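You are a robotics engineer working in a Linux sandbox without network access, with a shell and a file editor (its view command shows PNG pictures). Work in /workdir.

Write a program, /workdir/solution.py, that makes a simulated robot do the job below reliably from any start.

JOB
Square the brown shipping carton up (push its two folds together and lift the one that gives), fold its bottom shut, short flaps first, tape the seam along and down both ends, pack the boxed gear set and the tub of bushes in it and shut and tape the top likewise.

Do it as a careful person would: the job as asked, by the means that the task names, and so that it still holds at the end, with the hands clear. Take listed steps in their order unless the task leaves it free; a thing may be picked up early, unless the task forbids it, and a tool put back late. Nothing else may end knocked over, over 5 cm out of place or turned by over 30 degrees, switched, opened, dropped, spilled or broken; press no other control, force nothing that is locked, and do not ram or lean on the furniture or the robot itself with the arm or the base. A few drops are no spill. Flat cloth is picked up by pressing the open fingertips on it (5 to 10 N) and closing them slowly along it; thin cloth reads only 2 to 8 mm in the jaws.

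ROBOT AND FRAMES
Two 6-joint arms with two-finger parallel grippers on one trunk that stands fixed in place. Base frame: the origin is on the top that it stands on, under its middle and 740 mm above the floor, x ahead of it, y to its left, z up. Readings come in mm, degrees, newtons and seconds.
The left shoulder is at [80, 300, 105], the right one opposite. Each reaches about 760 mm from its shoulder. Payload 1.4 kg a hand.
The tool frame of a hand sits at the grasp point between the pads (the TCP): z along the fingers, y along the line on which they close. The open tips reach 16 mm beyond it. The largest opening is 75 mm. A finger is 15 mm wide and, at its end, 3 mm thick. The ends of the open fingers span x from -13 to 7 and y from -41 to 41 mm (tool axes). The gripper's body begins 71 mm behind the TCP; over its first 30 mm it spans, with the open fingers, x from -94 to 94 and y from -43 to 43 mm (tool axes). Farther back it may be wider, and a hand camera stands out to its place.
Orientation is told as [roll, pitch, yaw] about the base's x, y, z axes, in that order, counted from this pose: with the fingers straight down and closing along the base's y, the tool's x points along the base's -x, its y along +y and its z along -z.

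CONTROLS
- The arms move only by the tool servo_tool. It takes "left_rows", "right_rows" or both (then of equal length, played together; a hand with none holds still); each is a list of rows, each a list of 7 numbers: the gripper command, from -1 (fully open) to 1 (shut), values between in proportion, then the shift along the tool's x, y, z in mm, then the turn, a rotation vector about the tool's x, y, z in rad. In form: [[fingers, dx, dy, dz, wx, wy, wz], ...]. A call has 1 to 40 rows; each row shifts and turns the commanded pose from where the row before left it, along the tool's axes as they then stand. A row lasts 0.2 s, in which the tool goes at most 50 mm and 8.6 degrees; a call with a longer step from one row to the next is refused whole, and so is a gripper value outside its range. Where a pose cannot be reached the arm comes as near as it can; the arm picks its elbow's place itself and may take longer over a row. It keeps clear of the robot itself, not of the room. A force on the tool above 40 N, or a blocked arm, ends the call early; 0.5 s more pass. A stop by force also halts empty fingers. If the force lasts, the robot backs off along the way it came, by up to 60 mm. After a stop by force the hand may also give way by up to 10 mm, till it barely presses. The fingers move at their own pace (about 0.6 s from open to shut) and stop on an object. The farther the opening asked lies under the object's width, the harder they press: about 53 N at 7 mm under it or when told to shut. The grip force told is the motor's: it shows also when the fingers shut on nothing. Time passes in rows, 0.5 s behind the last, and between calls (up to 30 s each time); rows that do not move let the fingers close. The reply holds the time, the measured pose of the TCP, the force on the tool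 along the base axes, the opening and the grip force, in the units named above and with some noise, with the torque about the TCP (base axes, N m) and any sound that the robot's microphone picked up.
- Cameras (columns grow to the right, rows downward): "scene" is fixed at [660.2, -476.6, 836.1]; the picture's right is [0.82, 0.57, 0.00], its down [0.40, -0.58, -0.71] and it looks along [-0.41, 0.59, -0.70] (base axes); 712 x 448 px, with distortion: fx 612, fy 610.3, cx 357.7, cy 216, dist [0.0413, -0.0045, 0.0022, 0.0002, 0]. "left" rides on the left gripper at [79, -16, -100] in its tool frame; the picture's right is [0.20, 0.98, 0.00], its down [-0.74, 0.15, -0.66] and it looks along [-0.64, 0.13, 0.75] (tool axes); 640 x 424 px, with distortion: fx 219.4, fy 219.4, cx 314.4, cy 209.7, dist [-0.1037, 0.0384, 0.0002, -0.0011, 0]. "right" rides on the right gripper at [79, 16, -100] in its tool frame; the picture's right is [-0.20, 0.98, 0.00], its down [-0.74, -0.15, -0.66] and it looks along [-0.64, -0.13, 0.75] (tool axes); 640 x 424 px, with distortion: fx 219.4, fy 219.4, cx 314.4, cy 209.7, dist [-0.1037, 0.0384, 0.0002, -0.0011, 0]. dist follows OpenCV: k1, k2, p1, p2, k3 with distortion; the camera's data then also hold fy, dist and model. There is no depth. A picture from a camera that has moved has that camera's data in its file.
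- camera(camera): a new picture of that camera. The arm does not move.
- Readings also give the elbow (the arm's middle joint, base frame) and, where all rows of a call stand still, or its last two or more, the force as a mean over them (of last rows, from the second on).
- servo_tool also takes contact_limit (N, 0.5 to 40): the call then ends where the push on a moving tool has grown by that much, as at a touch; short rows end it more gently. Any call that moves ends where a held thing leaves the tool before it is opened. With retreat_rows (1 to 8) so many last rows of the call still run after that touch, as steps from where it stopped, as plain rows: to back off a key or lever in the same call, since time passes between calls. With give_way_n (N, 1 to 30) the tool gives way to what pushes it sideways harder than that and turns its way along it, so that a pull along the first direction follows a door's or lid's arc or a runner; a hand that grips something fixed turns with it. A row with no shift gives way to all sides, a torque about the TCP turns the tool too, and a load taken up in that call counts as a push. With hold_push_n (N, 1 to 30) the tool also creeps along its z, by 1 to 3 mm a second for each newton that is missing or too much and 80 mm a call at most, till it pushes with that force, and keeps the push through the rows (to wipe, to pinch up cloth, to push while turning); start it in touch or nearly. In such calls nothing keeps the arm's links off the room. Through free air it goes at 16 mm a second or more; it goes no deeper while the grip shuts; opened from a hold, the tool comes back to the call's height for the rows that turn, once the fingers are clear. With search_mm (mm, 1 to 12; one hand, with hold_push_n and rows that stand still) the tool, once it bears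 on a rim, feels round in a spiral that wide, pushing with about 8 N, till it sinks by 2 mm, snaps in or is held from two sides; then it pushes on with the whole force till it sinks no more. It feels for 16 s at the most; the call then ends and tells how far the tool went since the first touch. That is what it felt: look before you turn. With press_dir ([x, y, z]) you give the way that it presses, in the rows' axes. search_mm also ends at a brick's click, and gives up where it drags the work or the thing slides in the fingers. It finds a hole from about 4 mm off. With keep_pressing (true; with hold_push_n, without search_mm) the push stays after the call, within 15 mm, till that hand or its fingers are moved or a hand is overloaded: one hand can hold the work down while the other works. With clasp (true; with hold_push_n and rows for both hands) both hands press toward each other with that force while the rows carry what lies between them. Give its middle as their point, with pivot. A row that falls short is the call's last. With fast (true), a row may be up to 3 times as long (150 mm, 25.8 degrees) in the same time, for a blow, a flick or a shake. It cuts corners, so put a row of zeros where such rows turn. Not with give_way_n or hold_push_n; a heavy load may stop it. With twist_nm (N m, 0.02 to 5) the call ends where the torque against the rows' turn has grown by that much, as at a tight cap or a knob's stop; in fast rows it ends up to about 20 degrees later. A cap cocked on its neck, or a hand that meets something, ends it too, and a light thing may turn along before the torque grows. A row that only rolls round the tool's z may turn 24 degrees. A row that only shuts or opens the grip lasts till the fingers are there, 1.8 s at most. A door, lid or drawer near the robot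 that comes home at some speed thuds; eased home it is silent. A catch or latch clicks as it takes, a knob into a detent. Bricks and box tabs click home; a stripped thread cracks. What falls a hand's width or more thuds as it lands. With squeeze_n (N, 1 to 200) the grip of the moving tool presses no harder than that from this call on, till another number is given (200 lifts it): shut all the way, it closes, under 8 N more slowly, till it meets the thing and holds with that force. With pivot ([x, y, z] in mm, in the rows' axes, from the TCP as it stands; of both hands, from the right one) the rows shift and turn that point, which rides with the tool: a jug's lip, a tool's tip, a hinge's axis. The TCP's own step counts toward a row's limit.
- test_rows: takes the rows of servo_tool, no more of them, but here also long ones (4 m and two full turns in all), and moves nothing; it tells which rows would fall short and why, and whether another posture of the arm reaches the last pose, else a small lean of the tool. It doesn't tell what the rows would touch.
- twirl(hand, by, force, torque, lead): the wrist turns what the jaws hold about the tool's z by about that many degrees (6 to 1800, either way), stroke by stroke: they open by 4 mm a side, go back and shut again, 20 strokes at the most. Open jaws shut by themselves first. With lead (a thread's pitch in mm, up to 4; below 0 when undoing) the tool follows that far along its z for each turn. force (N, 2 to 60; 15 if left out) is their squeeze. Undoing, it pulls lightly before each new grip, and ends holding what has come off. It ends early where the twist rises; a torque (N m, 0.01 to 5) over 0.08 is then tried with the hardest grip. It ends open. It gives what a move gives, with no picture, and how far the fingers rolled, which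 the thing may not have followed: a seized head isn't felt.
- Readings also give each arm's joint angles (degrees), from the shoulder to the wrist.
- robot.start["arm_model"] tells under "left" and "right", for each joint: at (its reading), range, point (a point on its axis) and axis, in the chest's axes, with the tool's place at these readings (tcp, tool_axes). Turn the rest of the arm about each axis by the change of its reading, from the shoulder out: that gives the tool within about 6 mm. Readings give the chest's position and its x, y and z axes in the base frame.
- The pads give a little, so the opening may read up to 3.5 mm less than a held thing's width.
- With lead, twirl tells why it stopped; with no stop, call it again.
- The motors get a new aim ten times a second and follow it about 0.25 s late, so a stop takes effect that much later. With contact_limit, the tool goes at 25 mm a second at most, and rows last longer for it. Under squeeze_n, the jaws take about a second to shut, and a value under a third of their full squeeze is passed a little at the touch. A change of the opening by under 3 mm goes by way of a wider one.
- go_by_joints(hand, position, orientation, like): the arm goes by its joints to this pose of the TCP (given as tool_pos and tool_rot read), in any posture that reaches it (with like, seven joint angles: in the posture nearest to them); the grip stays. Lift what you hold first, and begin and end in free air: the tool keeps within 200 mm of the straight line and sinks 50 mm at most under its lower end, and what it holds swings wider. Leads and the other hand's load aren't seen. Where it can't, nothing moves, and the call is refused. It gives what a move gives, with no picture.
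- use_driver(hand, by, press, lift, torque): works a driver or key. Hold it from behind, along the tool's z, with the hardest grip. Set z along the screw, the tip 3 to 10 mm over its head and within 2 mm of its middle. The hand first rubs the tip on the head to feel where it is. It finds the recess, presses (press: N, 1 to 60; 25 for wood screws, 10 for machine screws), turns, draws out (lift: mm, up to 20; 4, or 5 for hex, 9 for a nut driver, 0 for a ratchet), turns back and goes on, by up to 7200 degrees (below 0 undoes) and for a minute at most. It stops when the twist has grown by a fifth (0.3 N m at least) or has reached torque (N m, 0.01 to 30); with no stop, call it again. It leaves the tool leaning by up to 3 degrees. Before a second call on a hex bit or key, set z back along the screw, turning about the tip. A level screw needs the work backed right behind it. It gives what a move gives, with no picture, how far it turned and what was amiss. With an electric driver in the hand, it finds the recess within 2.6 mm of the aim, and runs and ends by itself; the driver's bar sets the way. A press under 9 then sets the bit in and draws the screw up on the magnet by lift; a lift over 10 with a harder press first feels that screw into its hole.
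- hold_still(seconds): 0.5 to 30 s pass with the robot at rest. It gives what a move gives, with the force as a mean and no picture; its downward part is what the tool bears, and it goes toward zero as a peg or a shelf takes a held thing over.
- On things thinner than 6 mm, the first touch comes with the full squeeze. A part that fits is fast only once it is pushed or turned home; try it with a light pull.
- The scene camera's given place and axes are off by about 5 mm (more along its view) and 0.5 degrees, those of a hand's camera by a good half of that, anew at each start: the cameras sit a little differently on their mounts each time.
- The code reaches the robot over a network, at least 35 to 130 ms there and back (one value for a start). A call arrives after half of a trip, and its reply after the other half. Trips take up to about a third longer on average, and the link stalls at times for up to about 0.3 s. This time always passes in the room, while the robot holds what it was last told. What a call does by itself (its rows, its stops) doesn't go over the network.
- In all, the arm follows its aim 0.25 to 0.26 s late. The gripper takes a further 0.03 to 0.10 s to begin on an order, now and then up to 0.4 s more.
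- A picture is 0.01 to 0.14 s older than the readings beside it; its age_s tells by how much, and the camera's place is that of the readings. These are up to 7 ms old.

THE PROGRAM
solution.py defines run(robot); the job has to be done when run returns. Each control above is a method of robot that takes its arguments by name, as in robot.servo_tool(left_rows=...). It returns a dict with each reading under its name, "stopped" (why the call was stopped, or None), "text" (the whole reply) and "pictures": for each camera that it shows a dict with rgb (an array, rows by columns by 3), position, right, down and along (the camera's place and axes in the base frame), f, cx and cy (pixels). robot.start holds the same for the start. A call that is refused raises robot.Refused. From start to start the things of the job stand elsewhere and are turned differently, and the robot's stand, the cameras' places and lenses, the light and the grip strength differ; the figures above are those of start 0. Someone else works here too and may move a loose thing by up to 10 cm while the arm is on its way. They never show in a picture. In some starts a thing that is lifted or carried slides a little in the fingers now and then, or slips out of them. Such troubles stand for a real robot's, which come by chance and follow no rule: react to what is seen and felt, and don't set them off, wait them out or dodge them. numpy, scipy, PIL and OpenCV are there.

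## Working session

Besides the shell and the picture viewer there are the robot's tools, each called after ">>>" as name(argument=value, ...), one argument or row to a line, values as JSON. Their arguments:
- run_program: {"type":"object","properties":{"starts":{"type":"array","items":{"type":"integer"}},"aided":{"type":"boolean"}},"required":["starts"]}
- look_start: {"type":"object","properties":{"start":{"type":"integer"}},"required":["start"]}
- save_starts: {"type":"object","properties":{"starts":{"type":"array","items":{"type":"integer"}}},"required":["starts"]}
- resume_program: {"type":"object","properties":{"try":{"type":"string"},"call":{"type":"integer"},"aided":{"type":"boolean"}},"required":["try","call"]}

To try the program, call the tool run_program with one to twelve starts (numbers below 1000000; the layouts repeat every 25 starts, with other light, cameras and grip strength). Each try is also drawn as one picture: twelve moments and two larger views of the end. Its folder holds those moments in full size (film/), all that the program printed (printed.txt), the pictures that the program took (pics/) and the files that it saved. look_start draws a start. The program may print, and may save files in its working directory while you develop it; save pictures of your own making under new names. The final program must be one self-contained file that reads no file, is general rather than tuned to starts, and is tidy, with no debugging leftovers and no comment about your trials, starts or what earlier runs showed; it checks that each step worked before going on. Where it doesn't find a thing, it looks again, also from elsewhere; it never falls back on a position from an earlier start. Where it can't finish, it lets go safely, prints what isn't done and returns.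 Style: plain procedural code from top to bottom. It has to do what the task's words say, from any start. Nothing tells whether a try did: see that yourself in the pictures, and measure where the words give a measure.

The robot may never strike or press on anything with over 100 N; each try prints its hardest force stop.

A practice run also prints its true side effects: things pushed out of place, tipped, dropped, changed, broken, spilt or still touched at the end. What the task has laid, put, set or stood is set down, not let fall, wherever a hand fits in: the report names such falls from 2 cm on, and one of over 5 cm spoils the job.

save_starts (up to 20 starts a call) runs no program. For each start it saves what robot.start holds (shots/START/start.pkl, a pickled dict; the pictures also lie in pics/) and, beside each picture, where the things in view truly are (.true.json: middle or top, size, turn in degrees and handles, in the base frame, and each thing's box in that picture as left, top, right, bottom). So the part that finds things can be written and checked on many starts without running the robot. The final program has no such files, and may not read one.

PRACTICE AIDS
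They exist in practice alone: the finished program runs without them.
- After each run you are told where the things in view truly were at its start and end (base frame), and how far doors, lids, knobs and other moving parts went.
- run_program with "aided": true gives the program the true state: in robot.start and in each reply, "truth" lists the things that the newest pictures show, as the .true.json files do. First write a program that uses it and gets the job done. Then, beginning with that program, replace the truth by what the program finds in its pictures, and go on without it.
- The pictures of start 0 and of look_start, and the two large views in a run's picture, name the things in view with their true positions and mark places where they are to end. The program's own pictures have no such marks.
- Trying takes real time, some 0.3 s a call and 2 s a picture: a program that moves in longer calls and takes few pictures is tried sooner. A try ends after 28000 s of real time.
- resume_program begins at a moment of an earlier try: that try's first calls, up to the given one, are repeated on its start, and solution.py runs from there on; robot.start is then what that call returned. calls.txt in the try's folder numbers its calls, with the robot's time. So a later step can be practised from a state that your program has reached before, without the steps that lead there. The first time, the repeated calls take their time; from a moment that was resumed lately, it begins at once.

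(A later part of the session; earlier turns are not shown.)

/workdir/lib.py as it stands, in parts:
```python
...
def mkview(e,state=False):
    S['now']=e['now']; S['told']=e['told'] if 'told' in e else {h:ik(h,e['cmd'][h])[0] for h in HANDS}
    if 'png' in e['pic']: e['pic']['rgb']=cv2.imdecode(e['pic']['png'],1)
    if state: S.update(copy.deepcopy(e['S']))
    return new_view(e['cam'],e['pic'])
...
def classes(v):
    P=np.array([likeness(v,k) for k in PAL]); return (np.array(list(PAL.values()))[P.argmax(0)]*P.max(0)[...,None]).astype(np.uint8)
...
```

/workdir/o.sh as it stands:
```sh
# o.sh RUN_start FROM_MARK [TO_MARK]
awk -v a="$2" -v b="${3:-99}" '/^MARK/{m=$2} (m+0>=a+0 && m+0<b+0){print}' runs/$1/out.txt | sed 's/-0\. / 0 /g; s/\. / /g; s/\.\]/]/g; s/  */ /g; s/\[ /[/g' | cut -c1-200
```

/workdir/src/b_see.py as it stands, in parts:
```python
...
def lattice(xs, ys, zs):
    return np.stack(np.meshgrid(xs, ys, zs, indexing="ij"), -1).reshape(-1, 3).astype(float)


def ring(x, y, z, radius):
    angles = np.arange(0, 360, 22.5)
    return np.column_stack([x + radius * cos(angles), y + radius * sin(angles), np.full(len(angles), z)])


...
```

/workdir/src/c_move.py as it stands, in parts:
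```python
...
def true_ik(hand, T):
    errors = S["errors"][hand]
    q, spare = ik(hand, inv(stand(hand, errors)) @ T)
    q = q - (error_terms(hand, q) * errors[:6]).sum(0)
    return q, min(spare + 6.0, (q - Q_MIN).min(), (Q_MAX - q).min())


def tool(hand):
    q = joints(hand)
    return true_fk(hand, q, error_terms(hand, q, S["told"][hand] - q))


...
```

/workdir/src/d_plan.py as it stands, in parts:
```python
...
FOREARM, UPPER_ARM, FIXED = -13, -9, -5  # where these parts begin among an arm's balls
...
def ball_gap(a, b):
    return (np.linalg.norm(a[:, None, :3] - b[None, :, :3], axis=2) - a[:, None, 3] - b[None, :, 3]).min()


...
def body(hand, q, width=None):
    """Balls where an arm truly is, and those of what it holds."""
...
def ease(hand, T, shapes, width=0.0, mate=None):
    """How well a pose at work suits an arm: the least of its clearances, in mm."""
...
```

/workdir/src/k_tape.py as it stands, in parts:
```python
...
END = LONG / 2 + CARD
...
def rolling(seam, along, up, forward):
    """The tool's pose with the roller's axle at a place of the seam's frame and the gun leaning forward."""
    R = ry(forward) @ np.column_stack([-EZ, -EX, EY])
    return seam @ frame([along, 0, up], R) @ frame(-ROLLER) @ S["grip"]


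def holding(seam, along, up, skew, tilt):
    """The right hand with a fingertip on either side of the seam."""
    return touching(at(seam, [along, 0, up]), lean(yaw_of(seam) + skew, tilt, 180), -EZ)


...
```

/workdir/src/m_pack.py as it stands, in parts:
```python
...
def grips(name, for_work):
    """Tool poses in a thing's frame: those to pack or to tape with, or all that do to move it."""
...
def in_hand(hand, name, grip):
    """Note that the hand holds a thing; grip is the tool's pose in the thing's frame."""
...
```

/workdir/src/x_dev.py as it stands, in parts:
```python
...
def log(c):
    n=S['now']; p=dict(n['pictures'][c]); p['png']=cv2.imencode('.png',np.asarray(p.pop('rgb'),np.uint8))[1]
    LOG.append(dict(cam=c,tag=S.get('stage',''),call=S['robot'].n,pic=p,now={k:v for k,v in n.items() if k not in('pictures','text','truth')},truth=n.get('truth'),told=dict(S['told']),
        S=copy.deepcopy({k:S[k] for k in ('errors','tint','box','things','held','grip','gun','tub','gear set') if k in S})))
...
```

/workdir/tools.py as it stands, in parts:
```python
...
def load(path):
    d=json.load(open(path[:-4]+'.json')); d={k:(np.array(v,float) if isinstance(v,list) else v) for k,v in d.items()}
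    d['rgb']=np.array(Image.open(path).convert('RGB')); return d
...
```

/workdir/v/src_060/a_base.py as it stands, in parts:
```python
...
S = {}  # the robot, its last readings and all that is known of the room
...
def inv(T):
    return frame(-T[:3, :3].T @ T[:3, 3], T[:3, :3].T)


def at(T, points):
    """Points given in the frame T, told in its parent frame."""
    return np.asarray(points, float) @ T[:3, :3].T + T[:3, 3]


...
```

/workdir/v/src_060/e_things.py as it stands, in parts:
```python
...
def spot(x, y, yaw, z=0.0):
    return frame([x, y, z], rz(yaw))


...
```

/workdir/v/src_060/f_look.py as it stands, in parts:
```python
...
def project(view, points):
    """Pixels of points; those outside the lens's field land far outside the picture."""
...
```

```bash
cd /workdir && sh o.sh 068_start9 0
```

```text
find gun [184.5 547.1] -170 [-0.9 -0.9 0.8] 0.82 0.83
hold gun 21.9 52.9
hold gun 21.9 53.2
 G centre [-13 4 -14] handle [-105 -14 3] torques [-41 35 -26 2 -4 3]
grip [-5.3 -0.6 -1.1 0 -0.3 0.3] 0.15
 G centre [-4 5 -2] handle [-97 -13 -8] torques [-41 38 -21 6 -3 2]
 V 0.78 [243 85 50] yaw 42 a 84 [90 90 90 90 90 90 75 59] | err [-5 -4 1] 0.2 -8.3 [0 0 0 0 1 1 22 6]
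easiest right 77 [35 48]
 T [247 89 49] rpy [180 0 42] a 92.2 [90 90 90 90 90 90 87 90]
roll -121.0 -50.0 5 [-117 2 -50] [-0.5 1.3 2.2] 
roll -121.0 -50.0 5 [-105 3 -52] [3.2 4 1.1] 
 ! 503 ['the right forearm leant on something, up to 6 N']
roll -106.83700950788696 -9 5 [-92 27 -42] [4.8 4.3 7 ] heard: rip
 T [248 89 49] rpy [180 0 42] a 92.2 [90 90 90 90 90 90 87 90]
 ! 504 ['the right forearm leant on something, up to 7 N']
roll -106.83700950788696 3 5 [-102 38 -38] [4 -0.9 4.1] heard: rip
 ! 505 ['the right forearm leant on something, up to 9 N']
roll -106.83700950788696 23.0 5 [-106 12 13] [1.9 -0.8 0.4] 
roll -81.83700950788696 19.0 5 [-87 6 20] [1.5 -0.9 -0.7] 
roll -76.83700950788696 19.0 5 [-86 5 20] [1.6 -0.5 -0.3] 
 ! 508 ['the right forearm leant on something, up to 5 N']
roll -76.83700950788696 12.0 5 [-76 7 6] [1.7 -1.1 -7.9] 
 T [250 89 49] rpy [-180 0 41] a 92.2 [90 90 90 90 90 90 53 89]
roll 0 12.0 25 [4 1 6] [-0.7 1.4 -4 ] heard: snap
roll 60 12.0 40 [68 -4 6] [-0.3 1.2 -3.8] 
easiest right 26 [45 35]
roll 60 12.0 42 [77 -7 5] [-0.4 0.8 -3.3] 
roll 94.0 12.0 48 [105 -7 5] [-0.2 1.3 -3.8] 
roll 110.0 12.0 48 [138 -8 -14] [0 0.6 -0.1] 
roll 121.0 10.0 50 [130 -8 3] [-0.9 1.9 0.5] 
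roll 130.0 -12.0 52 [133 -7 -10] [-1.1 1.5 -0.7] 
roll 121.0 -13 52 [126 -6 -14] [-1.3 -0.1 -1.4] 
roll 121.0 -13 52 [122 -5 -12] [-5.4 -3 -1.4] 
roll 121.0 -50.0 52 [122 -14 -17] [-8.7 -4.2 -9.3] 
 T [237 100 49] rpy [-180 0 33] a 92.2 [90 90 90 90 90 90 75 90]
roll 121.0 -50.0 42 [122 -14 -14] [-8.3 -4 -11.5] 
roll 121.0 -50.0 35 [123 -15 -14] [-7.1 -3.9 -12 ] 
roll 121.0 -50.0 28 [122 -18 -12] [-6.2 -2.5 -11.4] 
roll 121.0 -50.0 20 [120 -23 -11] [-5.6 -0.8 -8.8] 
roll 129.0 -50.0 20 [127 -26 -10] [-1.6 4.6 -7.4] 
roll 146.0 -30.0 45 [146 -5 -28] [-0.9 0.6 -1.4] 
 V 0.92 [239 102 50] yaw 32 a 93 [90 90 90 90 91 93 53 52] | err [4 3 0] 0.4 0.6 [0 0 0 0 2 4 0 -1]
EXC Trouble('the tape does not hold the flaps') trial:2270 > steps:2264 > tape:2121
 542 1139.7 l aim [345 212 325] d [1.7 0.6 -3.5] push [-0.9 0.4 0.6] 59.7 ['taken']
real 125
```

View /workdir/runs/068_start9/film.png

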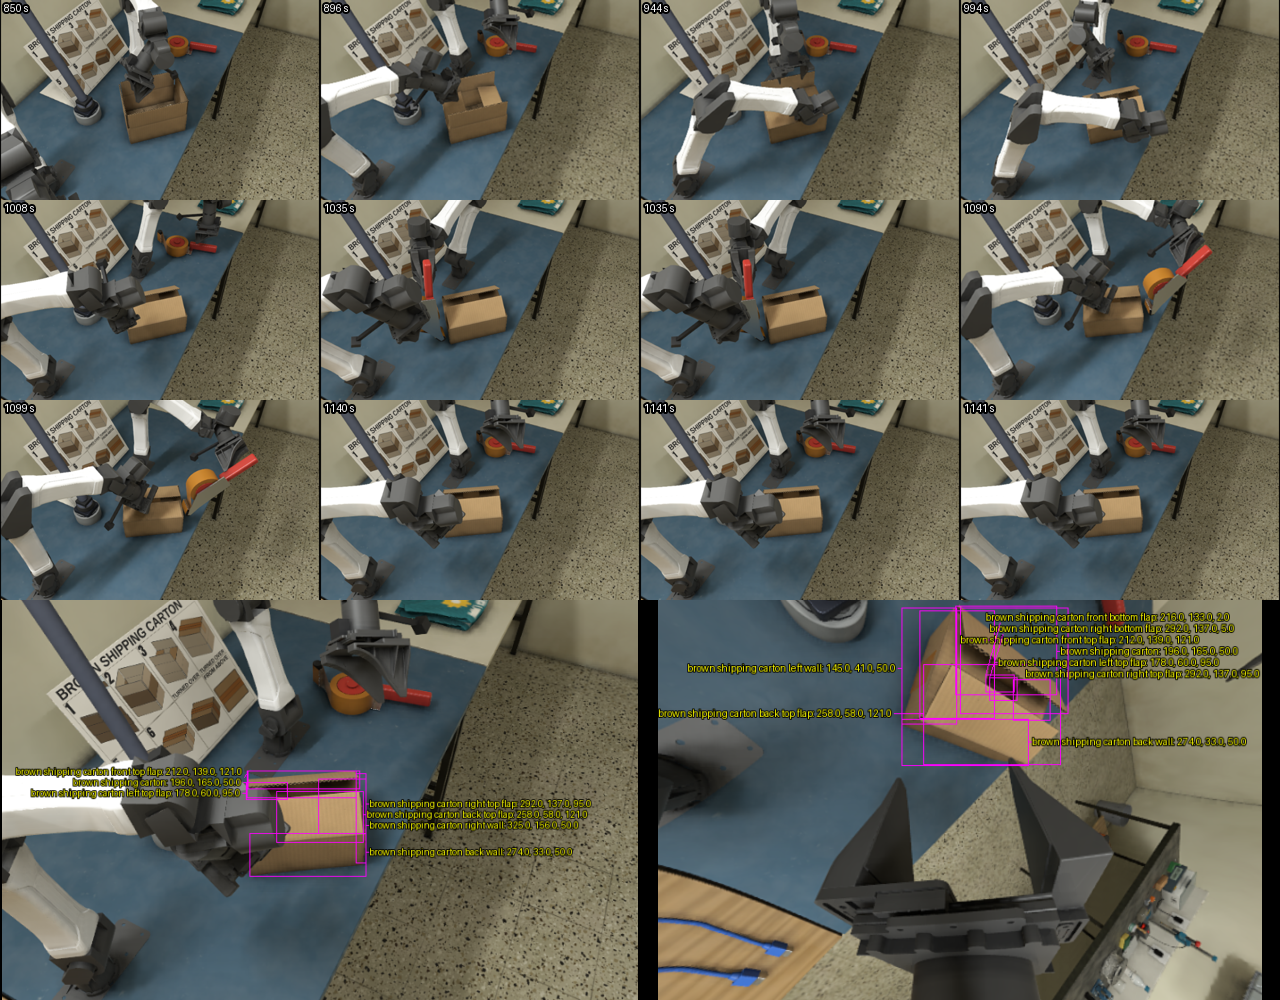

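```bash
cd /workdir && cat lib.py | head -50; cat src/b_see.py; sed -n 478,484p runs/068_start9/calls.txt
```

```text
import glob,pickle,numpy as np
for f in sorted(glob.glob('/workdir/src/[a-w]_*.py')): exec(open(f).read())
np.set_printoptions(suppress=True,precision=1,linewidth=200)
class Fake:
    def __init__(s,k): s.start=pickle.load(open(f'/workdir/shots/{k}/start.pkl','rb'))
TIP=np.array([0,0,15.])
def chk(h,T,w=0,ign=('arm','table')):
    q,sp=ik(h,T); return q.round(0),round(sp),round(room(h,ign,width=w)(q))
begin(Fake(9))
import itertools
def search(h,pts,boxes,azs,tilts,rolls,width=0,top=6,daz=None):
    out=[]
    shapes=[carton_blocks(b) if isinstance(b,dict) else b for b in boxes]
    daz=daz if daz is not None else [0]*len(pts)
    for az,t,r in itertools.product(azs,tilts,rolls):
        worst=None
        for p,sh,d in zip(pts,shapes,daz):
            T=tip_at(p,lean(az+d,t,r))
            if ik(h,T)[1]<0: worst=None;break
            e=ease(h,T,sh,width); worst=e if worst is None else np.minimum(worst,e)
        if worst is not None: out.append((round(worst.min()),az,t,r,worst.round(0)))
    out.sort(key=lambda o:-o[0])
    for o in out[:top]: print('  ',h,*o)

def say(*a): print(*a)
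import copy
def mkview(e,state=False):
    S['now']=e['now']; S['told']=e['told'] if 'told' in e else {h:ik(h,e['cmd'][h])[0] for h in HANDS}
    if 'png' in e['pic']: e['pic']['rgb']=cv2.imdecode(e['pic']['png'],1)
    if state: S.update(copy.deepcopy(e['S']))
    return new_view(e['cam'],e['pic'])
def draw(v,blocks,col=(0,255,0),im=None):
    im=v['rgb'].copy() if im is None else im
    for u in project(v,contours(v,blocks,True)[0]): cv2.circle(im,tuple(u.round().astype(int)),1,col,-1)
    return im
from tools import sheet
import time
PAL={'table':(40,90,120),'card':(200,150,90),'white':(255,255,255),'red':(255,0,0),'orange':(255,140,0),'blue':(0,0,255)}
def classes(v):
    P=np.array([likeness(v,k) for k in PAL]); return (np.array(list(PAL.values()))[P.argmax(0)]*P.max(0)[...,None]).astype(np.uint8)
def crop(v,im,p,r,size=240):
    u=project(v,np.array(p,float)); k=size/2/(r*v['f']/np.linalg.norm(v['T'][:3,3]-p))
    return cv2.warpAffine(im,np.array([[k,0,size/2-k*u[0]],[0,k,size/2-k*u[1]]]),(size,size),flags=cv2.INTER_CUBIC),lambda P:(project(v,P)-u)*k+size/2
def cropdraw(v,p,r,blocks,size=240,more=None):
    im,f=crop(v,v['rgb'],p,r,size)
    for B,col in ((more,(255,0,255)),(blocks,(0,255,0))):
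        if B is not None:
            for u in f(contours(v,B,True)[0]): cv2.circle(im,tuple(u.round().astype(int)),1,col,-1)
    return im
WALLS=['left','right','front','back']

# ---------------------------------------------------------------- shapes

FINGER_BALLS = np.array([[0, 1.5, 12, 4], [-3, 3, 0, 7], [-2, 6, -15, 9], [-16, 5, -13, 8], [-2, 10, -32, 12],
                         [-24, 9, -30, 11], [-2, 13, -50, 14], [-26, 13, -50, 14], [-50, 13, -54, 13],
                         [-76, 13, -62, 13]])
PALM_BALLS = np.array([[-22, 22, -82, 24], [-22, -22, -82, 24], [-66, 22, -84, 26], [-66, -22, -84, 26],
                       [-44, 0, -112, 32], [-44, 0, -150, 31], [-44, 0, -180, 31], [-82, 0, -112, 21],
                       [10, -7, -115, 9], [35, -10, -115, 9], [58, -13, -112, 9], [82, -16, -108, 19]], float)


def hand_balls(hand, T, opening):
    """Balls (x, y, z, radius) that cover a hand, fingers first."""
    finger = FINGER_BALLS + [0, opening / 2, 0, 0]
    both = np.stack([finger, finger * [1, -1, 1, 1]], 1).reshape(-1, 4)
    balls = np.vstack([both, PALM_BALLS * [1, SIDE[hand], 1, 1]])
    return np.column_stack([at(T, balls[:, :3]), balls[:, 3]])


def arm_balls(hand, q, opening):
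    """Balls that cover an arm, hand first."""
    T, p, a = chain(hand, q)
    back = rz(q[0]) @ ry(q[1] + q[2]) @ (-60.0 * EX)
    balls = [[*(p[4] + 62 * a[4]), 36], [*(p[3] + 25 * a[4] + 0.3 * (p[4] - p[3])), 36], [*p[3], 42]]
    balls += [[*(p[3] + t * (p[2] + back - p[3])), 35] for t in (0.2, 0.4, 0.6, 0.8)]
    balls += [[*(p[2] + 0.2 * back), 50]]
    balls += [[*(p[2] + t * (p[1] - p[2])), 38] for t in (0.2, 0.4, 0.6, 0.8)]
    balls += [[*p[1], 45], [*(p[0] - 60 * EZ), 42], [*(p[0] + [0, 75, -70]), 48], [*(p[0] + [0, -75, -70]), 48]]
    return np.vstack([hand_balls(hand, T, opening), balls])


def block(T, low, high):
    """A box given by two corners in the frame T: its middle frame and half sizes."""
    low, high = np.asarray(low, float), np.asarray(high, float)
    return T @ frame((low + high) / 2), np.abs(high - low) / 2


def first_hit(origin, rays, blocks):
    """How far each ray goes till it meets one of the boxes, and which one."""
    best, which = np.full(len(rays), np.inf), np.full(len(rays), -1)
    for k, (T, half) in enumerate(blocks):
        o = T[:3, :3].T @ (origin - T[:3, 3])
        d = rays @ T[:3, :3] + 1e-12
        a, b = (-half - o) / d, (half - o) / d
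        near, far = np.minimum(a, b).max(1), np.maximum(a, b).min(1)
        hit = (near < far) & (near > 0) & (near < best)
        best[hit], which[hit] = near[hit], k
    return best, which


def first_ball(origin, rays, balls):
    """How far each ray goes till it meets one of the balls, which count a little larger with distance."""
    c = balls[:, :3] - origin
    along = rays @ c.T
    size = balls[:, 3] + np.minimum(12.0, 0.03 * np.linalg.norm(c, axis=1))
    hit = ((c * c).sum(1) - along ** 2 < size ** 2) & (along > 0)
    return np.where(hit, along - balls[:, 3], 1e4).min(1)


def drum(T, radius, low, high, count=8):
    """Boxes that together make an upright cylinder."""
    a = radius * (1 + cos(90 / count)) / 2
    b = a * np.tan(np.pi / 2 / count)
    return [block(T @ frame(R=rz(180 * k / count)), [-a, -b, low], [a, b, high]) for k in range(count)]


def lattice(xs, ys, zs):
    return np.stack(np.meshgrid(xs, ys, zs, indexing="ij"), -1).reshape(-1, 3).astype(float)


def ring(x, y, z, radius):
    angles = np.arange(0, 360, 22.5)
    return np.column_stack([x + radius * cos(angles), y + radius * sin(angles), np.full(len(angles), z)])


def border(a, b, z):
    """Points round a rectangle with these half sides."""
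    return np.vstack([lattice(np.linspace(-a, a, 9), [-b, b], z), lattice([-a, a], np.linspace(-b, b, 7), z)])
478 1007.9 s camera
479 1009.5 s servo_tool
480 1010.3 s servo_tool
481 1011.1 s servo_tool
482 1012.7 s servo_tool
483 1014.0 s servo_tool
484 1016.0 s servo_tool
```

```bash
cd /workdir && sh o.sh 062_start9 4 5; ls runs/068_start9/film runs/068_start9/pics
```

```text
MARK 4 call 213 t 467.1
find gun [188.8 546.1] -170 [0.5 0.2 -0.2] 0.86 0.82
 G centre [-2 4 25] handle [-95 -13 34] torques [-58 17 -11 7 -2 2]
grip [2.7 0.4 -0.1 0.2 -0.4 -0.1] 0.54
 G centre [-1 5 30] handle [-94 -13 31] torques [-58 19 -9 9 -2 2]
 V 0.85 [246 90 122] yaw 36 a 90 [95 89 47 54 2 1 -1 2] | err [3 4 -1] 0.2 -0.4 [2 -1 -6 0 2 1 0 0]
easiest right 41 [35 48]
 T [245 86 123] rpy [0 0 37] a 92.1 [92 91 90 87 0 0 0 0]
roll -121.0 -50.0 5 [-118 -2 -45] [0 0.5 -0.8] 
roll -121.0 -50.0 5 [-113 -2 -46] [4.2 3.5 -1 ] heard: rip
roll -115.21340503185917 -9 5 [-108 -1 -7] [3.7 4.1 -0.3] heard: rip
 T [247 88 125] rpy [0 1 37] a 92.1 [92 91 90 90 0 0 0 0]
roll -115.21340503185917 3 5 [-110 -1 5] [0.4 0.3 -1.2] 
roll -115.21340503185917 23.0 5 [-108 0 23] [-0.3 0 -0.9] 
roll -90.21340503185917 19.0 5 [-85 -3 27] [-0.9 0.4 0 ] 
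roll -90.21340503185917 12.0 5 [-81 1 10] [-0.1 -0.3 -7.2] heard: rip
 T [246 85 123] rpy [0 0 36] a 92.2 [92 91 90 90 0 0 1 -0]
roll 0 12.0 25 [-1 0 8] [-0.1 -0.2 -6.7] heard: rip, rip, rip, rip, rip
roll 60 12.0 40 [63 -1 8] [0 0.3 -4.8] heard: rip, rip, rip
easiest right 27 [45 35]
roll 60 12.0 42 [66 -3 8] [0 0.6 -4 ] 
roll 94.0 12.0 48 [97 -2 7] [0 0.1 -5.5] heard: rip, rip
roll 110.0 12.0 48 [118 -4 5] [-0.3 -0.2 -5.4] 
roll 121.0 10.0 50 [125 -4 4] [-0.1 0.8 0.4] 
roll 130.0 -12.0 52 [132 -4 -10] [0.1 0.6 0.3] 
roll 121.0 -13 52 [125 -3 -13] [-0.7 -0.7 -0.8] 
roll 121.0 -13 52 [122 -3 -12] [-5.2 -4 -1.4] heard: rip
roll 121.0 -50.0 52 [123 -5 -43] [-5.4 -3.7 -2 ] heard: rip, rip
 T [245 85 123] rpy [0 0 36] a 92.2 [92 91 90 90 0 0 0 0]
roll 121.0 -50.0 42 [122 -5 -47] [-5.6 -2.9 -1.8] 
roll 121.0 -50.0 35 [123 -4 -47] [-5.6 -2.8 -1.9] heard: snap
roll 129.0 -50.0 35 [127 -2 -52] [-0.1 0.9 0.3] 
roll 146.0 -30.0 45 [146 -4 -33] [-0.2 1.1 0.7] 
 V 0.9 [247 84 122] yaw 36 a 92 [92 92 93 94 1 0 1 1] | err [3 4 -1] 0.2 -0.7 [-1 1 2 4 1 0 1 0]
runs/068_start9/film:
00_850s.png
01_896s.png
02_944s.png
03_994s.png
04_1008s.png
05_1035s.png
06_1035s.png
07_1090s.png
08_1099s.png
09_1140s.png
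10_1141s.png
11_1141s.png

runs/068_start9/pics:
528_right.json
528_right.png
534_left.json
534_left.png
535_scene.json
535_scene.png
547_scene.json
547_scene.png
548_right.json
548_right.png
549_left.json
549_left.png
581_scene.json
581_scene.png
598_scene.json
598_scene.png
599_left.json
599_left.png
600_right.json
600_right.png
601_left.json
601_left.png
602_scene.json
602_scene.png
```

```bash
cd /workdir && python3 - <<'E'
import cv2,numpy as np
d='runs/068_start9/pics/'
ims=[cv2.resize(cv2.imread(d+n+'.png'),(640,424)) for n in ('534_left','547_scene','548_right','549_left')]
cv2.imwrite('v/a.png',np.vstack([np.hstack(ims[:2]),np.hstack(ims[2:])]))
E
cat runs/067_start9/printed.txt | head; cat src/f_look.py | sed -n 1,140p
```

```text
# ---------------------------------------------------------------- pictures

# Bounds on log red/blue, on greenness and on log brightness, all counted from the table top's.
COLOURS = {"table": ((-0.21, 0.19), (-0.1, 0.1), (-9, 9)), "card": ((0.78, 1.45), (-0.16, 0.13), (-9, 9)),
           "white": ((0.26, 0.6), (-0.14, 0.04), (0.3, 9)), "red": ((1.0, 9), (-9, -0.22), (-9, 9)),
           "orange": ((1.3, 9), (-0.3, 9), (-9, 9)), "blue": ((-9, -0.24), (-9, 0.05), (-9, 9)),
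           "pale": ((-9, 0.3), (-9, 0.05), (0.24, 9)), "warm": ((0.22, 9), (-9, 9), (-9, 9))}
COARSE = 4  # pixels a cell in the map of what hides the view


def camera_frame(picture):
    R = np.column_stack([picture["right"], picture["down"], picture["along"]])
    u, _, vt = np.linalg.svd(R)
    return frame(picture["position"], u @ vt)


def project(view, points):
    """Pixels of points; those outside the lens's field land far outside the picture."""
    X = at(inv(view["T"]), points)
    z = np.maximum(X[..., 2], 1e-3)
    x, y = X[..., 0] / z, X[..., 1] / z
    k1, k2, p1, p2, k3 = view["dist"]
    r2 = np.minimum(x * x + y * y, 4.5)
    s = 1 + r2 * (k1 + r2 * (k2 + r2 * k3))
    x, y = np.clip(x, -9, 9), np.clip(y, -9, 9)
    u = view["f"] * (x * s + 2 * p1 * x * y + p2 * (r2 + 2 * x * x)) + view["cx"]
    v = view["fy"] * (y * s + p1 * (r2 + 2 * y * y) + 2 * p2 * x * y) + view["cy"]
    return np.stack([u, v], -1)


def sample(image, uv):
    """Values of an image at pixels given in an array of any shape."""
    flat = np.asarray(uv, np.float32).reshape(-1, 2)
    grid = np.resize(flat, (len(flat) // 1000 + 1, 1000, 2))
    out = cv2.remap(image, grid, None, cv2.INTER_LINEAR, borderMode=cv2.BORDER_REPLICATE)
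    return out.reshape(-1, *image.shape[2:])[:len(flat)].reshape(*np.shape(uv)[:-1], *image.shape[2:])


def coarse_rays(view):
    """Rays through every few pixels, in the camera's axes."""
    h, w = view["rgb"].shape[:2]
    uv = np.dstack(np.meshgrid(np.arange(0.0, w, COARSE), np.arange(0.0, h, COARSE)))
    K = np.array([[view["f"], 0, view["cx"]], [0, view["fy"], view["cy"]], [0, 0, 1]])
    xy = cv2.undistortPoints(uv.reshape(-1, 1, 2), K, np.array(view["dist"], float)).reshape(uv.shape)
    return unit(np.dstack([xy, np.ones(uv.shape[:2])]))


def place(view):
    """Work out where the camera truly was, and what the robot itself hides from it."""
    camera = view["camera"]
    if camera in HANDS:
        q = view["joints"][camera]
        view["T"] = true_fk(camera, q, view["terms"]) @ inv(fk(camera, q)) @ view["given"] @ nudge(S["errors"][camera][7])
    else:
        view["T"] = view["given"] @ nudge(S["errors"][camera])
    eye = view["T"][:3, 3]
    balls = np.vstack([body(h, view["joints"][h], view["widths"][h])[0] for h in HANDS])
    balls = balls[np.linalg.norm(balls[:, :3] - eye, axis=1) > 80]
    rays = view["rays"].reshape(-1, 3) @ view["T"][:3, :3].T
    depth = np.minimum(first_ball(eye, rays, balls), first_hit(eye, rays, POLE)[0])
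    view["depth"] = cv2.erode(depth.reshape(view["rays"].shape[:2]).astype(np.float32), np.ones((2, 2)))


def new_view(camera, picture):
    view = {"fy": picture["f"], "dist": np.zeros(5), **picture, "camera": camera, "given": camera_frame(picture),
            "joints": {h: joints(h) for h in HANDS}, "widths": {h: opening(h) for h in HANDS}}
    if camera in HANDS:
        view["terms"] = error_terms(camera, joints(camera), S["told"][camera] - joints(camera))
    view["rays"] = coarse_rays(view)
    place(view)
    rgb = np.asarray(view["rgb"], np.float32)
    sharp, logs = cv2.GaussianBlur(rgb, (0, 0), 0.7), np.log(cv2.GaussianBlur(rgb, (0, 0), 1.1) + 5)
    view["warmth"], view["light"] = sharp[..., 0] - sharp[..., 2], np.log(sharp.mean(2) + 12)
    view["colour"] = np.dstack([logs[..., 0] - logs[..., 2], 1.5 * (logs[..., 1] - logs.mean(2)), logs.mean(2)])
    return view


def take(*cameras):
    views = []
    for camera in cameras:
        S["now"] = {**S["now"], **S["robot"].camera(camera=camera)}
        views.append(new_view(camera, S["now"]["pictures"][camera]))
        log(camera)  #D
    return views


def balance(views):
    """Learn the table top's colour in each camera: the bluest large share of what lies between the arms."""
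    points = lattice(np.arange(60, 300, 8), np.arange(-560, 560, 8), 0)
    for camera in {view["camera"] for view in views}:
        found = np.vstack([sample(v["colour"], project(v, points[seen(v, points)])) for v in views if v["camera"] == camera])
        tint = np.array([np.percentile(found[:, 0], 12), 0.0]) if len(found) > 30 else np.array([-0.4, 0.06])
        for _ in range(3 if len(found) > 30 else 0):
            tint = np.median(found[np.abs(found[:, 0] - tint[0]) < 0.15, :2], axis=0)
        S["tint"][camera] = tint
    for view in views:
        view.pop("kinds", None)


def likeness(view, kinds):
    """For each pixel, from 0 to 1, how well its colour suits one of these kinds."""
    def band(values, bounds, soft):
        return np.clip(np.minimum(values - bounds[0], bounds[1] - values) / soft + 0.5, 0, 1)

    known = view.setdefault("kinds", {})
    if kinds not in known:
        a, b = (view["colour"][..., k] - np.float32(S["tint"][view["camera"]][k]) for k in (0, 1))
        light, table = view["colour"][..., 2], np.abs(a) < 0.15
        light = light - np.median(light[table] if table.mean() > 0.02 else light)
        known[kinds] = np.max([band(a, A, 0.08) * band(b, B, 0.05) * band(light, L, 0.2)
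                               for A, B, L in map(COLOURS.get, kinds.split())], axis=0)
    return known[kinds]


def seen(view, points, uv=None):
    """Which points lie in the picture and not behind the robot."""
    uv = project(view, points) if uv is None else uv
    h, w = view["rgb"].shape[:2]
    inside = (uv[..., 0] > 3) & (uv[..., 0] < w - 4) & (uv[..., 1] > 3) & (uv[..., 1] < h - 4)
    return inside & (np.linalg.norm(points - view["T"][:3, 3], axis=-1) < sample(view["depth"], np.ceil(uv / COARSE)))


def shaded(views, blocks):
    """The views, with these boxes hiding what lies behind them."""
    out = []
    for view in views:
        reach = first_hit(view["T"][:3, 3], view["rays"].reshape(-1, 3) @ view["T"][:3, :3].T, blocks)[0]
        view.setdefault("kinds", {})
        out.append({**view, "depth": np.minimum(view["depth"], reach.reshape(view["depth"].shape).astype(np.float32))})
    return out


# ---------------------------------------------------------------- finding shapes in pictures

def evidence(views, kinds, points):
    """From -1 to 1, how far the views agree that the points show these colours; 0 where none sees them."""
    total, weight = 0.0, 0.03
    for view in views:
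```

View /workdir/v/a.png

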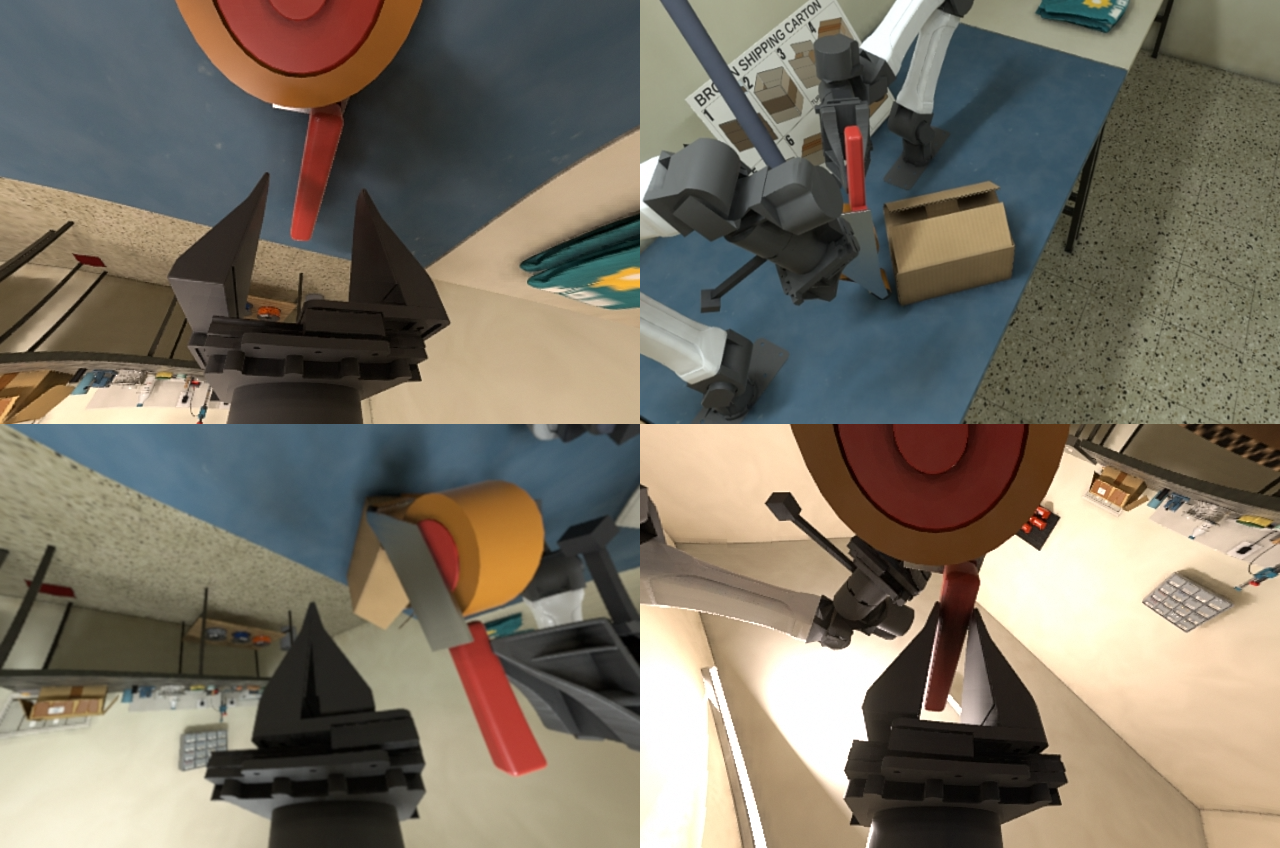

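```bash
cd /workdir && sed -n 140,283p src/f_look.py; sed -n 50,90p lib.py; cat > t20.py <<'E'
from lib import *
S['jaws']['left']=22; S['now']['left_opening']=22
in_hand('left','gun',grips('gun',True)[0])
for st in ((250,90,40),(243,85,44),(257,97,36),(225,112,45),(201,135,50)):
  for z in (100,175):
    seam=spot(*st,z); r=12
    Ls=[np.vstack(body('left',true_ik('left',rolling(seam,a,u,5))[0])) for a,u in ((-END-r,-50),(-END-r+5,-9),(-END-r+5,23),(-END+28,19))]
    out=[]
    for t in (35,42,50,58):
        for s in (42,48,55,62,70,80):
            T=holding(seam,65,-2,s,t); e=ease('right',T,None,75.)
            B=body('right',true_ik('right',T)[0],75.)[0]
            out.append((t,s,round(e.min()),round(min(ball_gap(B[:FIXED],L) for L in Ls))))
    print(st,z,[o for o in out if o[2]>0])
E
python3 t20.py
```

```text
    for view in views:
        uv = project(view, points)
        sees = seen(view, points, uv) * np.minimum(1.4 * view["f"] / np.linalg.norm(points - view["T"][:3, 3], axis=-1), 1) ** 2
        total, weight = total + sees * (2 * sample(likeness(view, kinds), uv) - 1), weight + sees
    return total / weight


def match(views, parts, T):
    return sum(weight * evidence(views, kinds, at(T, points)).mean() for kinds, weight, points in parts)


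def locate(views, parts, middle, span, yaws, cell=6.0):
    """The place on the table at which the parts (colours, weight, points) suit the views best."""
    pad = int(max(np.hypot(*points[:, :2].T).max() for _, _, points in parts) / cell) + 2
    xs, ys = (m + cell * np.arange(-int(s / cell) - pad, int(s / cell) + pad + 1) for m, s in zip(middle, span))
    scores = np.zeros((len(yaws), len(xs) - 2 * pad, len(ys) - 2 * pad), np.float32)
    for kinds, weight, points in parts:
        levels = np.round(points[:, 2] / cell)
        for level in np.unique(levels):
            here = points[levels == level]
            plane = evidence(views, kinds, lattice(xs, ys, here[:, 2].mean())).reshape(len(xs), len(ys))
            plane = (plane * weight / len(points)).astype(np.float32)
            for score, yaw in zip(scores, yaws):
                for i, j in np.round((here @ rz(yaw).T)[:, :2] / cell).astype(int) + pad:
                    score += plane[i:i + score.shape[0], j:j + score.shape[1]]
    k, i, j = np.unravel_index(gaussian_filter(scores, 0.6, mode="nearest").argmax(), scores.shape)
    return spot(xs[i + pad], ys[j + pad], yaws[k])


def contours(view, blocks, inner):
    """Points on the boxes' outlines, their boxes, their ways outward, and whether nothing lies behind them."""
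    eye, rows = view["T"][:3, 3], []
    for k, (T, half) in enumerate(blocks):
        local = at(inv(T), eye)
        for a, b, c in ((0, 1, 2), (1, 2, 0), (2, 0, 1)):
            n = int(half[a] / 4)
            for sb, sc in ((1, 1), (1, -1), (-1, 1), (-1, -1)):
                if n and (sb * local[b] > half[b]) != (sc * local[c] > half[c]):
                    corner = sb * half[b] * T[:3, b] + sc * half[c] * T[:3, c]
                    out = unit(np.cross(T[:3, 3] + corner - eye, T[:3, a]))
                    points = T[:3, 3] + corner + np.outer((np.arange(n) * 2 + 1 - n) / n * half[a], T[:3, a])
                    rows.append(np.hstack([points, np.tile([k, *(out * np.sign(out @ corner)), *T[:3, a]], (n, 1))]))
    rows = np.vstack(rows)
    rows = rows[seen(view, rows[:, :3])]
    points, out, far = rows[:, :3], rows[:, 4:7], np.linalg.norm(rows[:, :3] - eye, axis=1)
    beyond = np.min([first_hit(eye, unit(points + out * gap - eye), blocks)[0]
                     for gap in (0.05, np.maximum(8, 5 * far / view["f"])[:, None])], axis=0)
    keep = (beyond > far + 12 if inner else np.isinf(beyond)) & seen(view, points + 5 * out)
    return points[keep], rows[keep, 3].astype(int), out[keep], rows[keep, 7:], np.isinf(beyond[keep])


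def edges(view, blocks, kinds, reach, inner=False):
    """Seek the boxes' outlines within reach pixels.

    Gives the points whose edges are found, their boxes, their misses in pixels,
    how each miss grows as its point moves, and how many points were tried.
    """
    points, owner, out, along, outer = contours(view, blocks, inner)
    uv = project(view, points)
    normal = unit(project(view, points + along) - uv + 1e-9)[:, ::-1] * [-1, 1]
    normal *= np.sign(((project(view, points + out) - uv) * normal).sum(1))[:, None]
    steps = np.arange(-2 * int(reach) - 8, 2 * int(reach) + 9) / 2
    line, steps = uv[:, None] + steps[:, None] * normal[:, None], steps[6:-6]
    suits, warmth, light = (sample(image, line) for image in (likeness(view, kinds), view["warmth"], view["light"]))
    slope = np.where(outer[:, None], np.abs(warmth[:, 5:-7] - warmth[:, 7:-5]) / 4, np.abs(light[:, 5:-7] - light[:, 7:-5]) / 0.04)
    score = slope * suits[:, :-12] * np.where(outer[:, None], 1 - suits[:, 12:], suits[:, 12:])
    best = (score * (1 - 0.5 * np.abs(steps) / reach)).argmax(1)
    share = slope ** 2 * (np.abs(steps - steps[best, None]) <= 2) + 1e-9
    growth = np.column_stack([((project(view, points + 0.1 * e) - uv) * normal).sum(1) * 10 for e in np.eye(3)])
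    found = score.max(1) > 1
    return points[found], owner[found], -(share @ steps / share.sum(1))[found], growth[found], len(points)


def robust_step(J, misses, x, doubt, scale):
    """The change of x that best undoes the misses, heeding stray ones little and keeping x within its doubt."""
    step = np.zeros(len(x))
    for widen in (4, 2, 1, 1, 1):
        weight = 0.1 / ((widen * scale) ** 2 + (misses + J @ step) ** 2)
        step = -np.linalg.solve((J.T * weight) @ J + np.diag(doubt ** -2.0), (J.T * weight) @ misses + x / doubt ** 2)
    return step


def fit(views, shape, kinds, doubt, reaches=(14, 9, 6, 4), inner=False):
    """The x at which the boxes shape(x) lie on the edges in the views, and the share of their outlines that does."""
    x, doubt = np.zeros(len(doubt)), np.array(doubt, float)
    for reach in reaches:
        blocks = shape(x)
        moves = np.array([[B @ inv(A) - np.eye(4) for (A, _), (B, _) in zip(blocks, shape(x + 0.1 * e))] for e in np.eye(len(x))])
        J, misses, scales, tried = [], [], [], 0
        for view in views:
            pixels = max(3.0, reach * view["f"] / np.linalg.norm(view["T"][:3, 3] - blocks[0][0][:3, 3]))
            points, owner, miss, growth, count = edges(view, blocks, kinds, pixels, inner and reach < 10)
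            J.append(10 * np.einsum("ni,xnij,nj->nx", growth, moves[:, owner, :3], np.column_stack([points, np.ones(len(points))])))
            misses, scales, tried = np.r_[misses, miss], np.r_[scales, np.full(len(miss), pixels / 4)], tried + count
        step = robust_step(np.vstack(J), misses, x, doubt, scales)
        x = x + step
    return x, (np.abs(misses + np.vstack(J) @ step) < 2.5 * scales).sum() / (tried + 5)


# ---------------------------------------------------------------- measuring the robot's own errors

JOINT_DOUBT = np.array([[2, 2, 2, 2, 2, 4], [0.2] * 3 + [0.8] * 3, [0.4] * 6, [0.3] * 6, [0.7] * 6, [0.7] * 6,
                        [2, 2, 2, 0.5, 0.5, 0.5], [3, 3, 3, 0.4, 0.4, 0.4]])


def hinges(points, axes):
    """How the room moves (shift, turn) with a degree round each of these axes."""
    return np.radians(np.hstack([np.cross(points, axes), axes]))


def nudges(T):
    """How the room moves (shift, turn) with each part of a nudge of this frame."""
    return np.vstack([np.hstack([T[:3, :3].T, np.zeros((3, 3))]), hinges(T[:3, 3], T[:3, :3].T)])


def calibrate(views, box):
    """Fit the errors of the joints and the cameras to the flat carton's outline in all views.

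    Gives the carton and, for each camera, the share of the outline that fits.
    """
    doubt = np.r_[JOINT_DOUBT.ravel(), JOINT_DOUBT.ravel(), 5, 5, 10, 0.5, 0.5, 0.5, 50, 50, 10]
    x, base, shares = np.zeros(len(doubt)), spot(*box["T"][:2, 3], 0), {}
    for degrees in (8, 7, 5, 3.5, 2, 1.2, 0.8, 0.8):
        S["errors"].update(left=x[:48].reshape(8, 6), right=x[48:96].reshape(8, 6), scene=x[96:102])
        flat = moved(box, base @ spot(*x[102:]) @ inv(base) @ box["T"])
        rows, misses, scales, shares = [], [], [], {}
        for view in views:
            place(view)
            camera, pixels = view["camera"], 3.8 * degrees
            points, _, miss, growth, count = edges(view, carton_blocks(flat), "card", pixels)
            moves = np.zeros((len(x), 6))
            moves[102:] = nudges(frame(flat["T"][:3, 3]))[[0, 1, 5]]
            if camera in HANDS:
                turns = view["terms"][:, :, None] * hinges(*chain(camera, view["joints"][camera])[1:])
                k = 48 * HANDS.index(camera)
                moves[k:k + 48] = -np.vstack([turns.reshape(36, 6), nudges(frame(foot(camera))), nudges(view["T"])])
            else:
                moves[96:102] = -nudges(view["T"])
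            rows.append(np.hstack([growth, np.cross(points, growth)]) @ moves.T)
            misses, scales = np.r_[misses, miss], np.r_[scales, np.full(len(miss), pixels / 6)]
            shares.setdefault(camera, []).append(((np.abs(miss) < 1.2).sum() + 3) / (count + 3))
        x = x + robust_step(np.vstack(rows), misses, x, doubt, scales)
    say('cal', np.median(np.abs(misses)).round(2), {c: (np.array(s) * 100).astype(int) for c, s in shares.items()})  #D
    return flat, min(np.mean(shares[h]) for h in HANDS)
WALLS=['left','right','front','back']
def true_box_of(es,guess):
    T={}
    for e in es: T.update({t['name'].replace('brown shipping carton','c'):t for t in e['truth']})
    names=[f'c {w} wall' for w in WALLS]+[f'c {w} {e} flap' for e in ('bottom','top') for w in WALLS]; names[2]='c'
    a=2.; f=np.zeros(8)
    for n in names[:2]:
        if n in T: a=T[n]['now']
    if names[3] in T: a=180-T[names[3]]['now']
    for k in range(8): f[k]=T[names[4+k]]['now'] if names[4+k] in T else (90 if guess['flaps'][k]>60 else 0)
    B=carton_blocks(carton(np.eye(4),a,f)); I=[i for i,n in enumerate(names) if n in T]
    P=np.array([B[i][0][:3,3] for i in I]); Q=np.array([T[names[i]]['centre'] for i in I])
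    R=Rotation.align_vectors(Q-Q.mean(0),P-P.mean(0))[0].as_matrix()
    b=carton(frame(Q.mean(0)-R@P.mean(0),R),a,f)
    return min([b,spun(b)],key=lambda c:apart(c['T'],guess['T'])[1])
def groups(run):
    L=pickle.load(open(f'runs/{run}/log.pkl','rb')); G=[]
    for i,e in enumerate(L):
        e['i']=i
        if G and e['call']==G[-1][-1]['call']+1 and e['cam']!='scene': G[-1].append(e)
        else: G.append([e])
    return G
def err(b,t): return f"{(b['T']-t['T'])[:3,3].round(0)} {apart(b['T'],t['T'])[1]:.1f} a{b['angle']-t['angle']:.1f} {(b['flaps']-t['flaps']).round(0).astype(int)}"
(250, 90, 40) 100 [(35, 42, 80, 21), (35, 48, 76, 25), (35, 55, 68, 31), (35, 62, 59, 36), (35, 70, 47, 38), (35, 80, 27, 42), (42, 42, 105, 18), (42, 48, 100, 27), (42, 55, 91, 36), (42, 62, 80, 42), (42, 70, 65, 51), (42, 80, 42, 55), (50, 42, 109, 14), (50, 48, 109, 24), (50, 55, 106, 36), (50, 62, 95, 49), (50, 70, 85, 60), (50, 80, 58, 68), (58, 42, 89, 20), (58, 48, 89, 29), (58, 55, 89, 40), (58, 62, 83, 52), (58, 70, 71, 58), (58, 80, 59, 66)]
(250, 90, 40) 175 [(35, 42, 42, 14), (35, 48, 36, 19), (35, 55, 27, 24), (35, 62, 15, 24), (42, 42, 70, 18), (42, 48, 64, 26), (42, 55, 55, 32), (42, 62, 43, 39), (42, 70, 25, 40), (50, 42, 100, 14), (50, 48, 94, 24), (50, 55, 84, 36), (50, 62, 71, 45), (50, 70, 51, 54), (50, 80, 18, 56), (58, 42, 121, 20), (58, 48, 109, 29), (58, 55, 95, 40), (58, 62, 83, 52), (58, 70, 71, 58), (58, 80, 40, 66)]
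(243, 85, 44) 100 [(35, 42, 80, 17), (35, 48, 74, 22), (35, 55, 66, 26), (35, 62, 57, 28), (35, 70, 43, 31), (35, 80, 23, 36), (42, 42, 104, 16), (42, 48, 97, 25), (42, 55, 88, 31), (42, 62, 76, 38), (42, 70, 60, 45), (42, 80, 35, 48), (50, 42, 109, 11), (50, 48, 109, 21), (50, 55, 101, 34), (50, 62, 91, 46), (50, 70, 80, 56), (50, 80, 49, 61), (58, 42, 89, 15), (58, 48, 89, 25), (58, 55, 89, 36), (58, 62, 78, 50), (58, 70, 67, 58), (58, 80, 57, 66)]
(243, 85, 44) 175 [(35, 42, 41, 9), (35, 48, 35, 15), (35, 55, 26, 18), (35, 62, 13, 18), (42, 42, 69, 16), (42, 48, 62, 21), (42, 55, 52, 28), (42, 62, 39, 33), (42, 70, 20, 33), (50, 42, 98, 11), (50, 48, 90, 21), (50, 55, 79, 33), (50, 62, 65, 40), (50, 70, 44, 47), (50, 80, 8, 46), (58, 42, 114, 15), (58, 48, 102, 25), (58, 55, 89, 36), (58, 62, 78, 49), (58, 70, 67, 58), (58, 80, 27, 60)]
(257, 97, 36) 100 [(35, 42, 81, 25), (35, 48, 76, 30), (35, 55, 70, 35), (35, 62, 61, 41), (35, 70, 49, 47), (35, 80, 30, 48), (42, 42, 106, 20), (42, 48, 101, 29), (42, 55, 94, 39), (42, 62, 84, 47), (42, 70, 70, 55), (42, 80, 47, 62), (50, 42, 109, 17), (50, 48, 109, 27), (50, 55, 109, 38), (50, 62, 100, 51), (50, 70, 89, 61), (50, 80, 66, 68), (58, 42, 89, 24), (58, 48, 89, 33), (58, 55, 89, 44), (58, 62, 89, 53), (58, 70, 76, 58), (58, 80, 63, 66)]
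(257, 97, 36) 175 [(35, 42, 41, 20), (35, 48, 36, 24), (35, 55, 28, 30), (35, 62, 16, 31), (42, 42, 71, 20), (42, 48, 66, 29), (42, 55, 57, 37), (42, 62, 46, 43), (42, 70, 30, 48), (50, 42, 101, 17), (50, 48, 96, 27), (50, 55, 87, 38), (50, 62, 76, 51), (50, 70, 58, 59), (50, 80, 27, 64), (58, 42, 128, 24), (58, 48, 115, 33), (58, 55, 101, 44), (58, 62, 89, 53), (58, 70, 76, 58), (58, 80, 52, 66)]
(225, 112, 45) 100 [(35, 42, 77, 19), (35, 48, 72, 24), (35, 55, 65, 30), (35, 62, 55, 35), (35, 70, 41, 38), (35, 80, 19, 39), (42, 42, 103, 17), (42, 48, 97, 26), (42, 55, 88, 35), (42, 62, 77, 41), (42, 70, 61, 50), (42, 80, 36, 52), (50, 42, 109, 13), (50, 48, 109, 23), (50, 55, 105, 35), (50, 62, 95, 49), (50, 70, 83, 59), (50, 80, 53, 65), (58, 42, 89, 19), (58, 48, 89, 28), (58, 55, 89, 39), (58, 62, 82, 52), (58, 70, 70, 58), (58, 80, 59, 66)]
(225, 112, 45) 175 [(35, 42, 37, 13), (35, 48, 30, 18), (35, 55, 20, 20), (35, 62, 2, 19), (42, 42, 67, 17), (42, 48, 61, 24), (42, 55, 51, 30), (42, 62, 38, 37), (42, 70, 17, 37), (50, 42, 98, 13), (50, 48, 91, 23), (50, 55, 81, 35), (50, 62, 67, 44), (50, 70, 47, 53), (50, 80, 9, 54), (58, 42, 120, 19), (58, 48, 108, 28), (58, 55, 94, 39), (58, 62, 82, 52), (58, 70, 70, 58), (58, 80, 34, 66)]
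(201, 135, 50) 100 [(35, 42, 72, 17), (35, 48, 67, 22), (35, 55, 59, 28), (35, 62, 48, 34), (35, 70, 33, 34), (35, 80, 4, 34), (42, 42, 99, 17), (42, 48, 93, 26), (42, 55, 83, 33), (42, 62, 71, 40), (42, 70, 54, 48), (42, 80, 26, 49), (50, 42, 109, 12), (50, 48, 109, 22), (50, 55, 104, 35), (50, 62, 94, 48), (50, 70, 78, 57), (50, 80, 45, 62), (58, 42, 89, 18), (58, 48, 89, 27), (58, 55, 89, 39), (58, 62, 81, 51), (58, 70, 69, 58), (58, 80, 58, 66)]
(201, 135, 50) 175 [(35, 42, 27, 11), (35, 48, 16, 14), (42, 42, 62, 17), (42, 48, 55, 22), (42, 55, 44, 28), (42, 62, 29, 33), (50, 42, 95, 12), (50, 48, 87, 22), (50, 55, 76, 35), (50, 62, 62, 43), (50, 70, 39, 50), (58, 42, 118, 18), (58, 48, 106, 27), (58, 55, 93, 39), (58, 62, 81, 51), (58, 70, 68, 58), (58, 80, 23, 65)]
```

```bash
cd /workdir && cat > t21.py <<'E'
from lib import *
ims=[]
for run,lo,hi in (('062_start9',215,240),('068_start9',472,495)):
    L=pickle.load(open(f'runs/{run}/log.pkl','rb'))
    for e in L:
        if lo<e['call']<hi:
            print(run,e['call'],e['cam'],len(e['S']['held']['left']))
            if e['cam']=='left':
                v=mkview(e,True)
                G=tool('left')@inv(S['grip']) if len(S['held']['left']) else S['gun']
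                im=v['rgb'].copy()
                for P in (ring(33,8,54,39),ring(33,8,53,54),lattice(np.arange(-153,-32,10),[-28,-6],44)):
                    for u in project(v,at(G,P)): cv2.circle(im,tuple(u.round().astype(int)),2,(0,255,0),-1)
                ims.append(np.hstack([im,classes(v)]))
cv2.imwrite('v/a.png',cv2.resize(np.vstack(ims),None,fx=.7,fy=.7)[...,::-1])
E
python3 t21.py
```

```text
062_start9 219 left 0
062_start9 220 scene 0
062_start9 231 scene 12
062_start9 232 right 12
062_start9 233 left 12
068_start9 477 left 0
068_start9 478 scene 0
068_start9 490 scene 12
068_start9 491 right 12
068_start9 492 left 12
```

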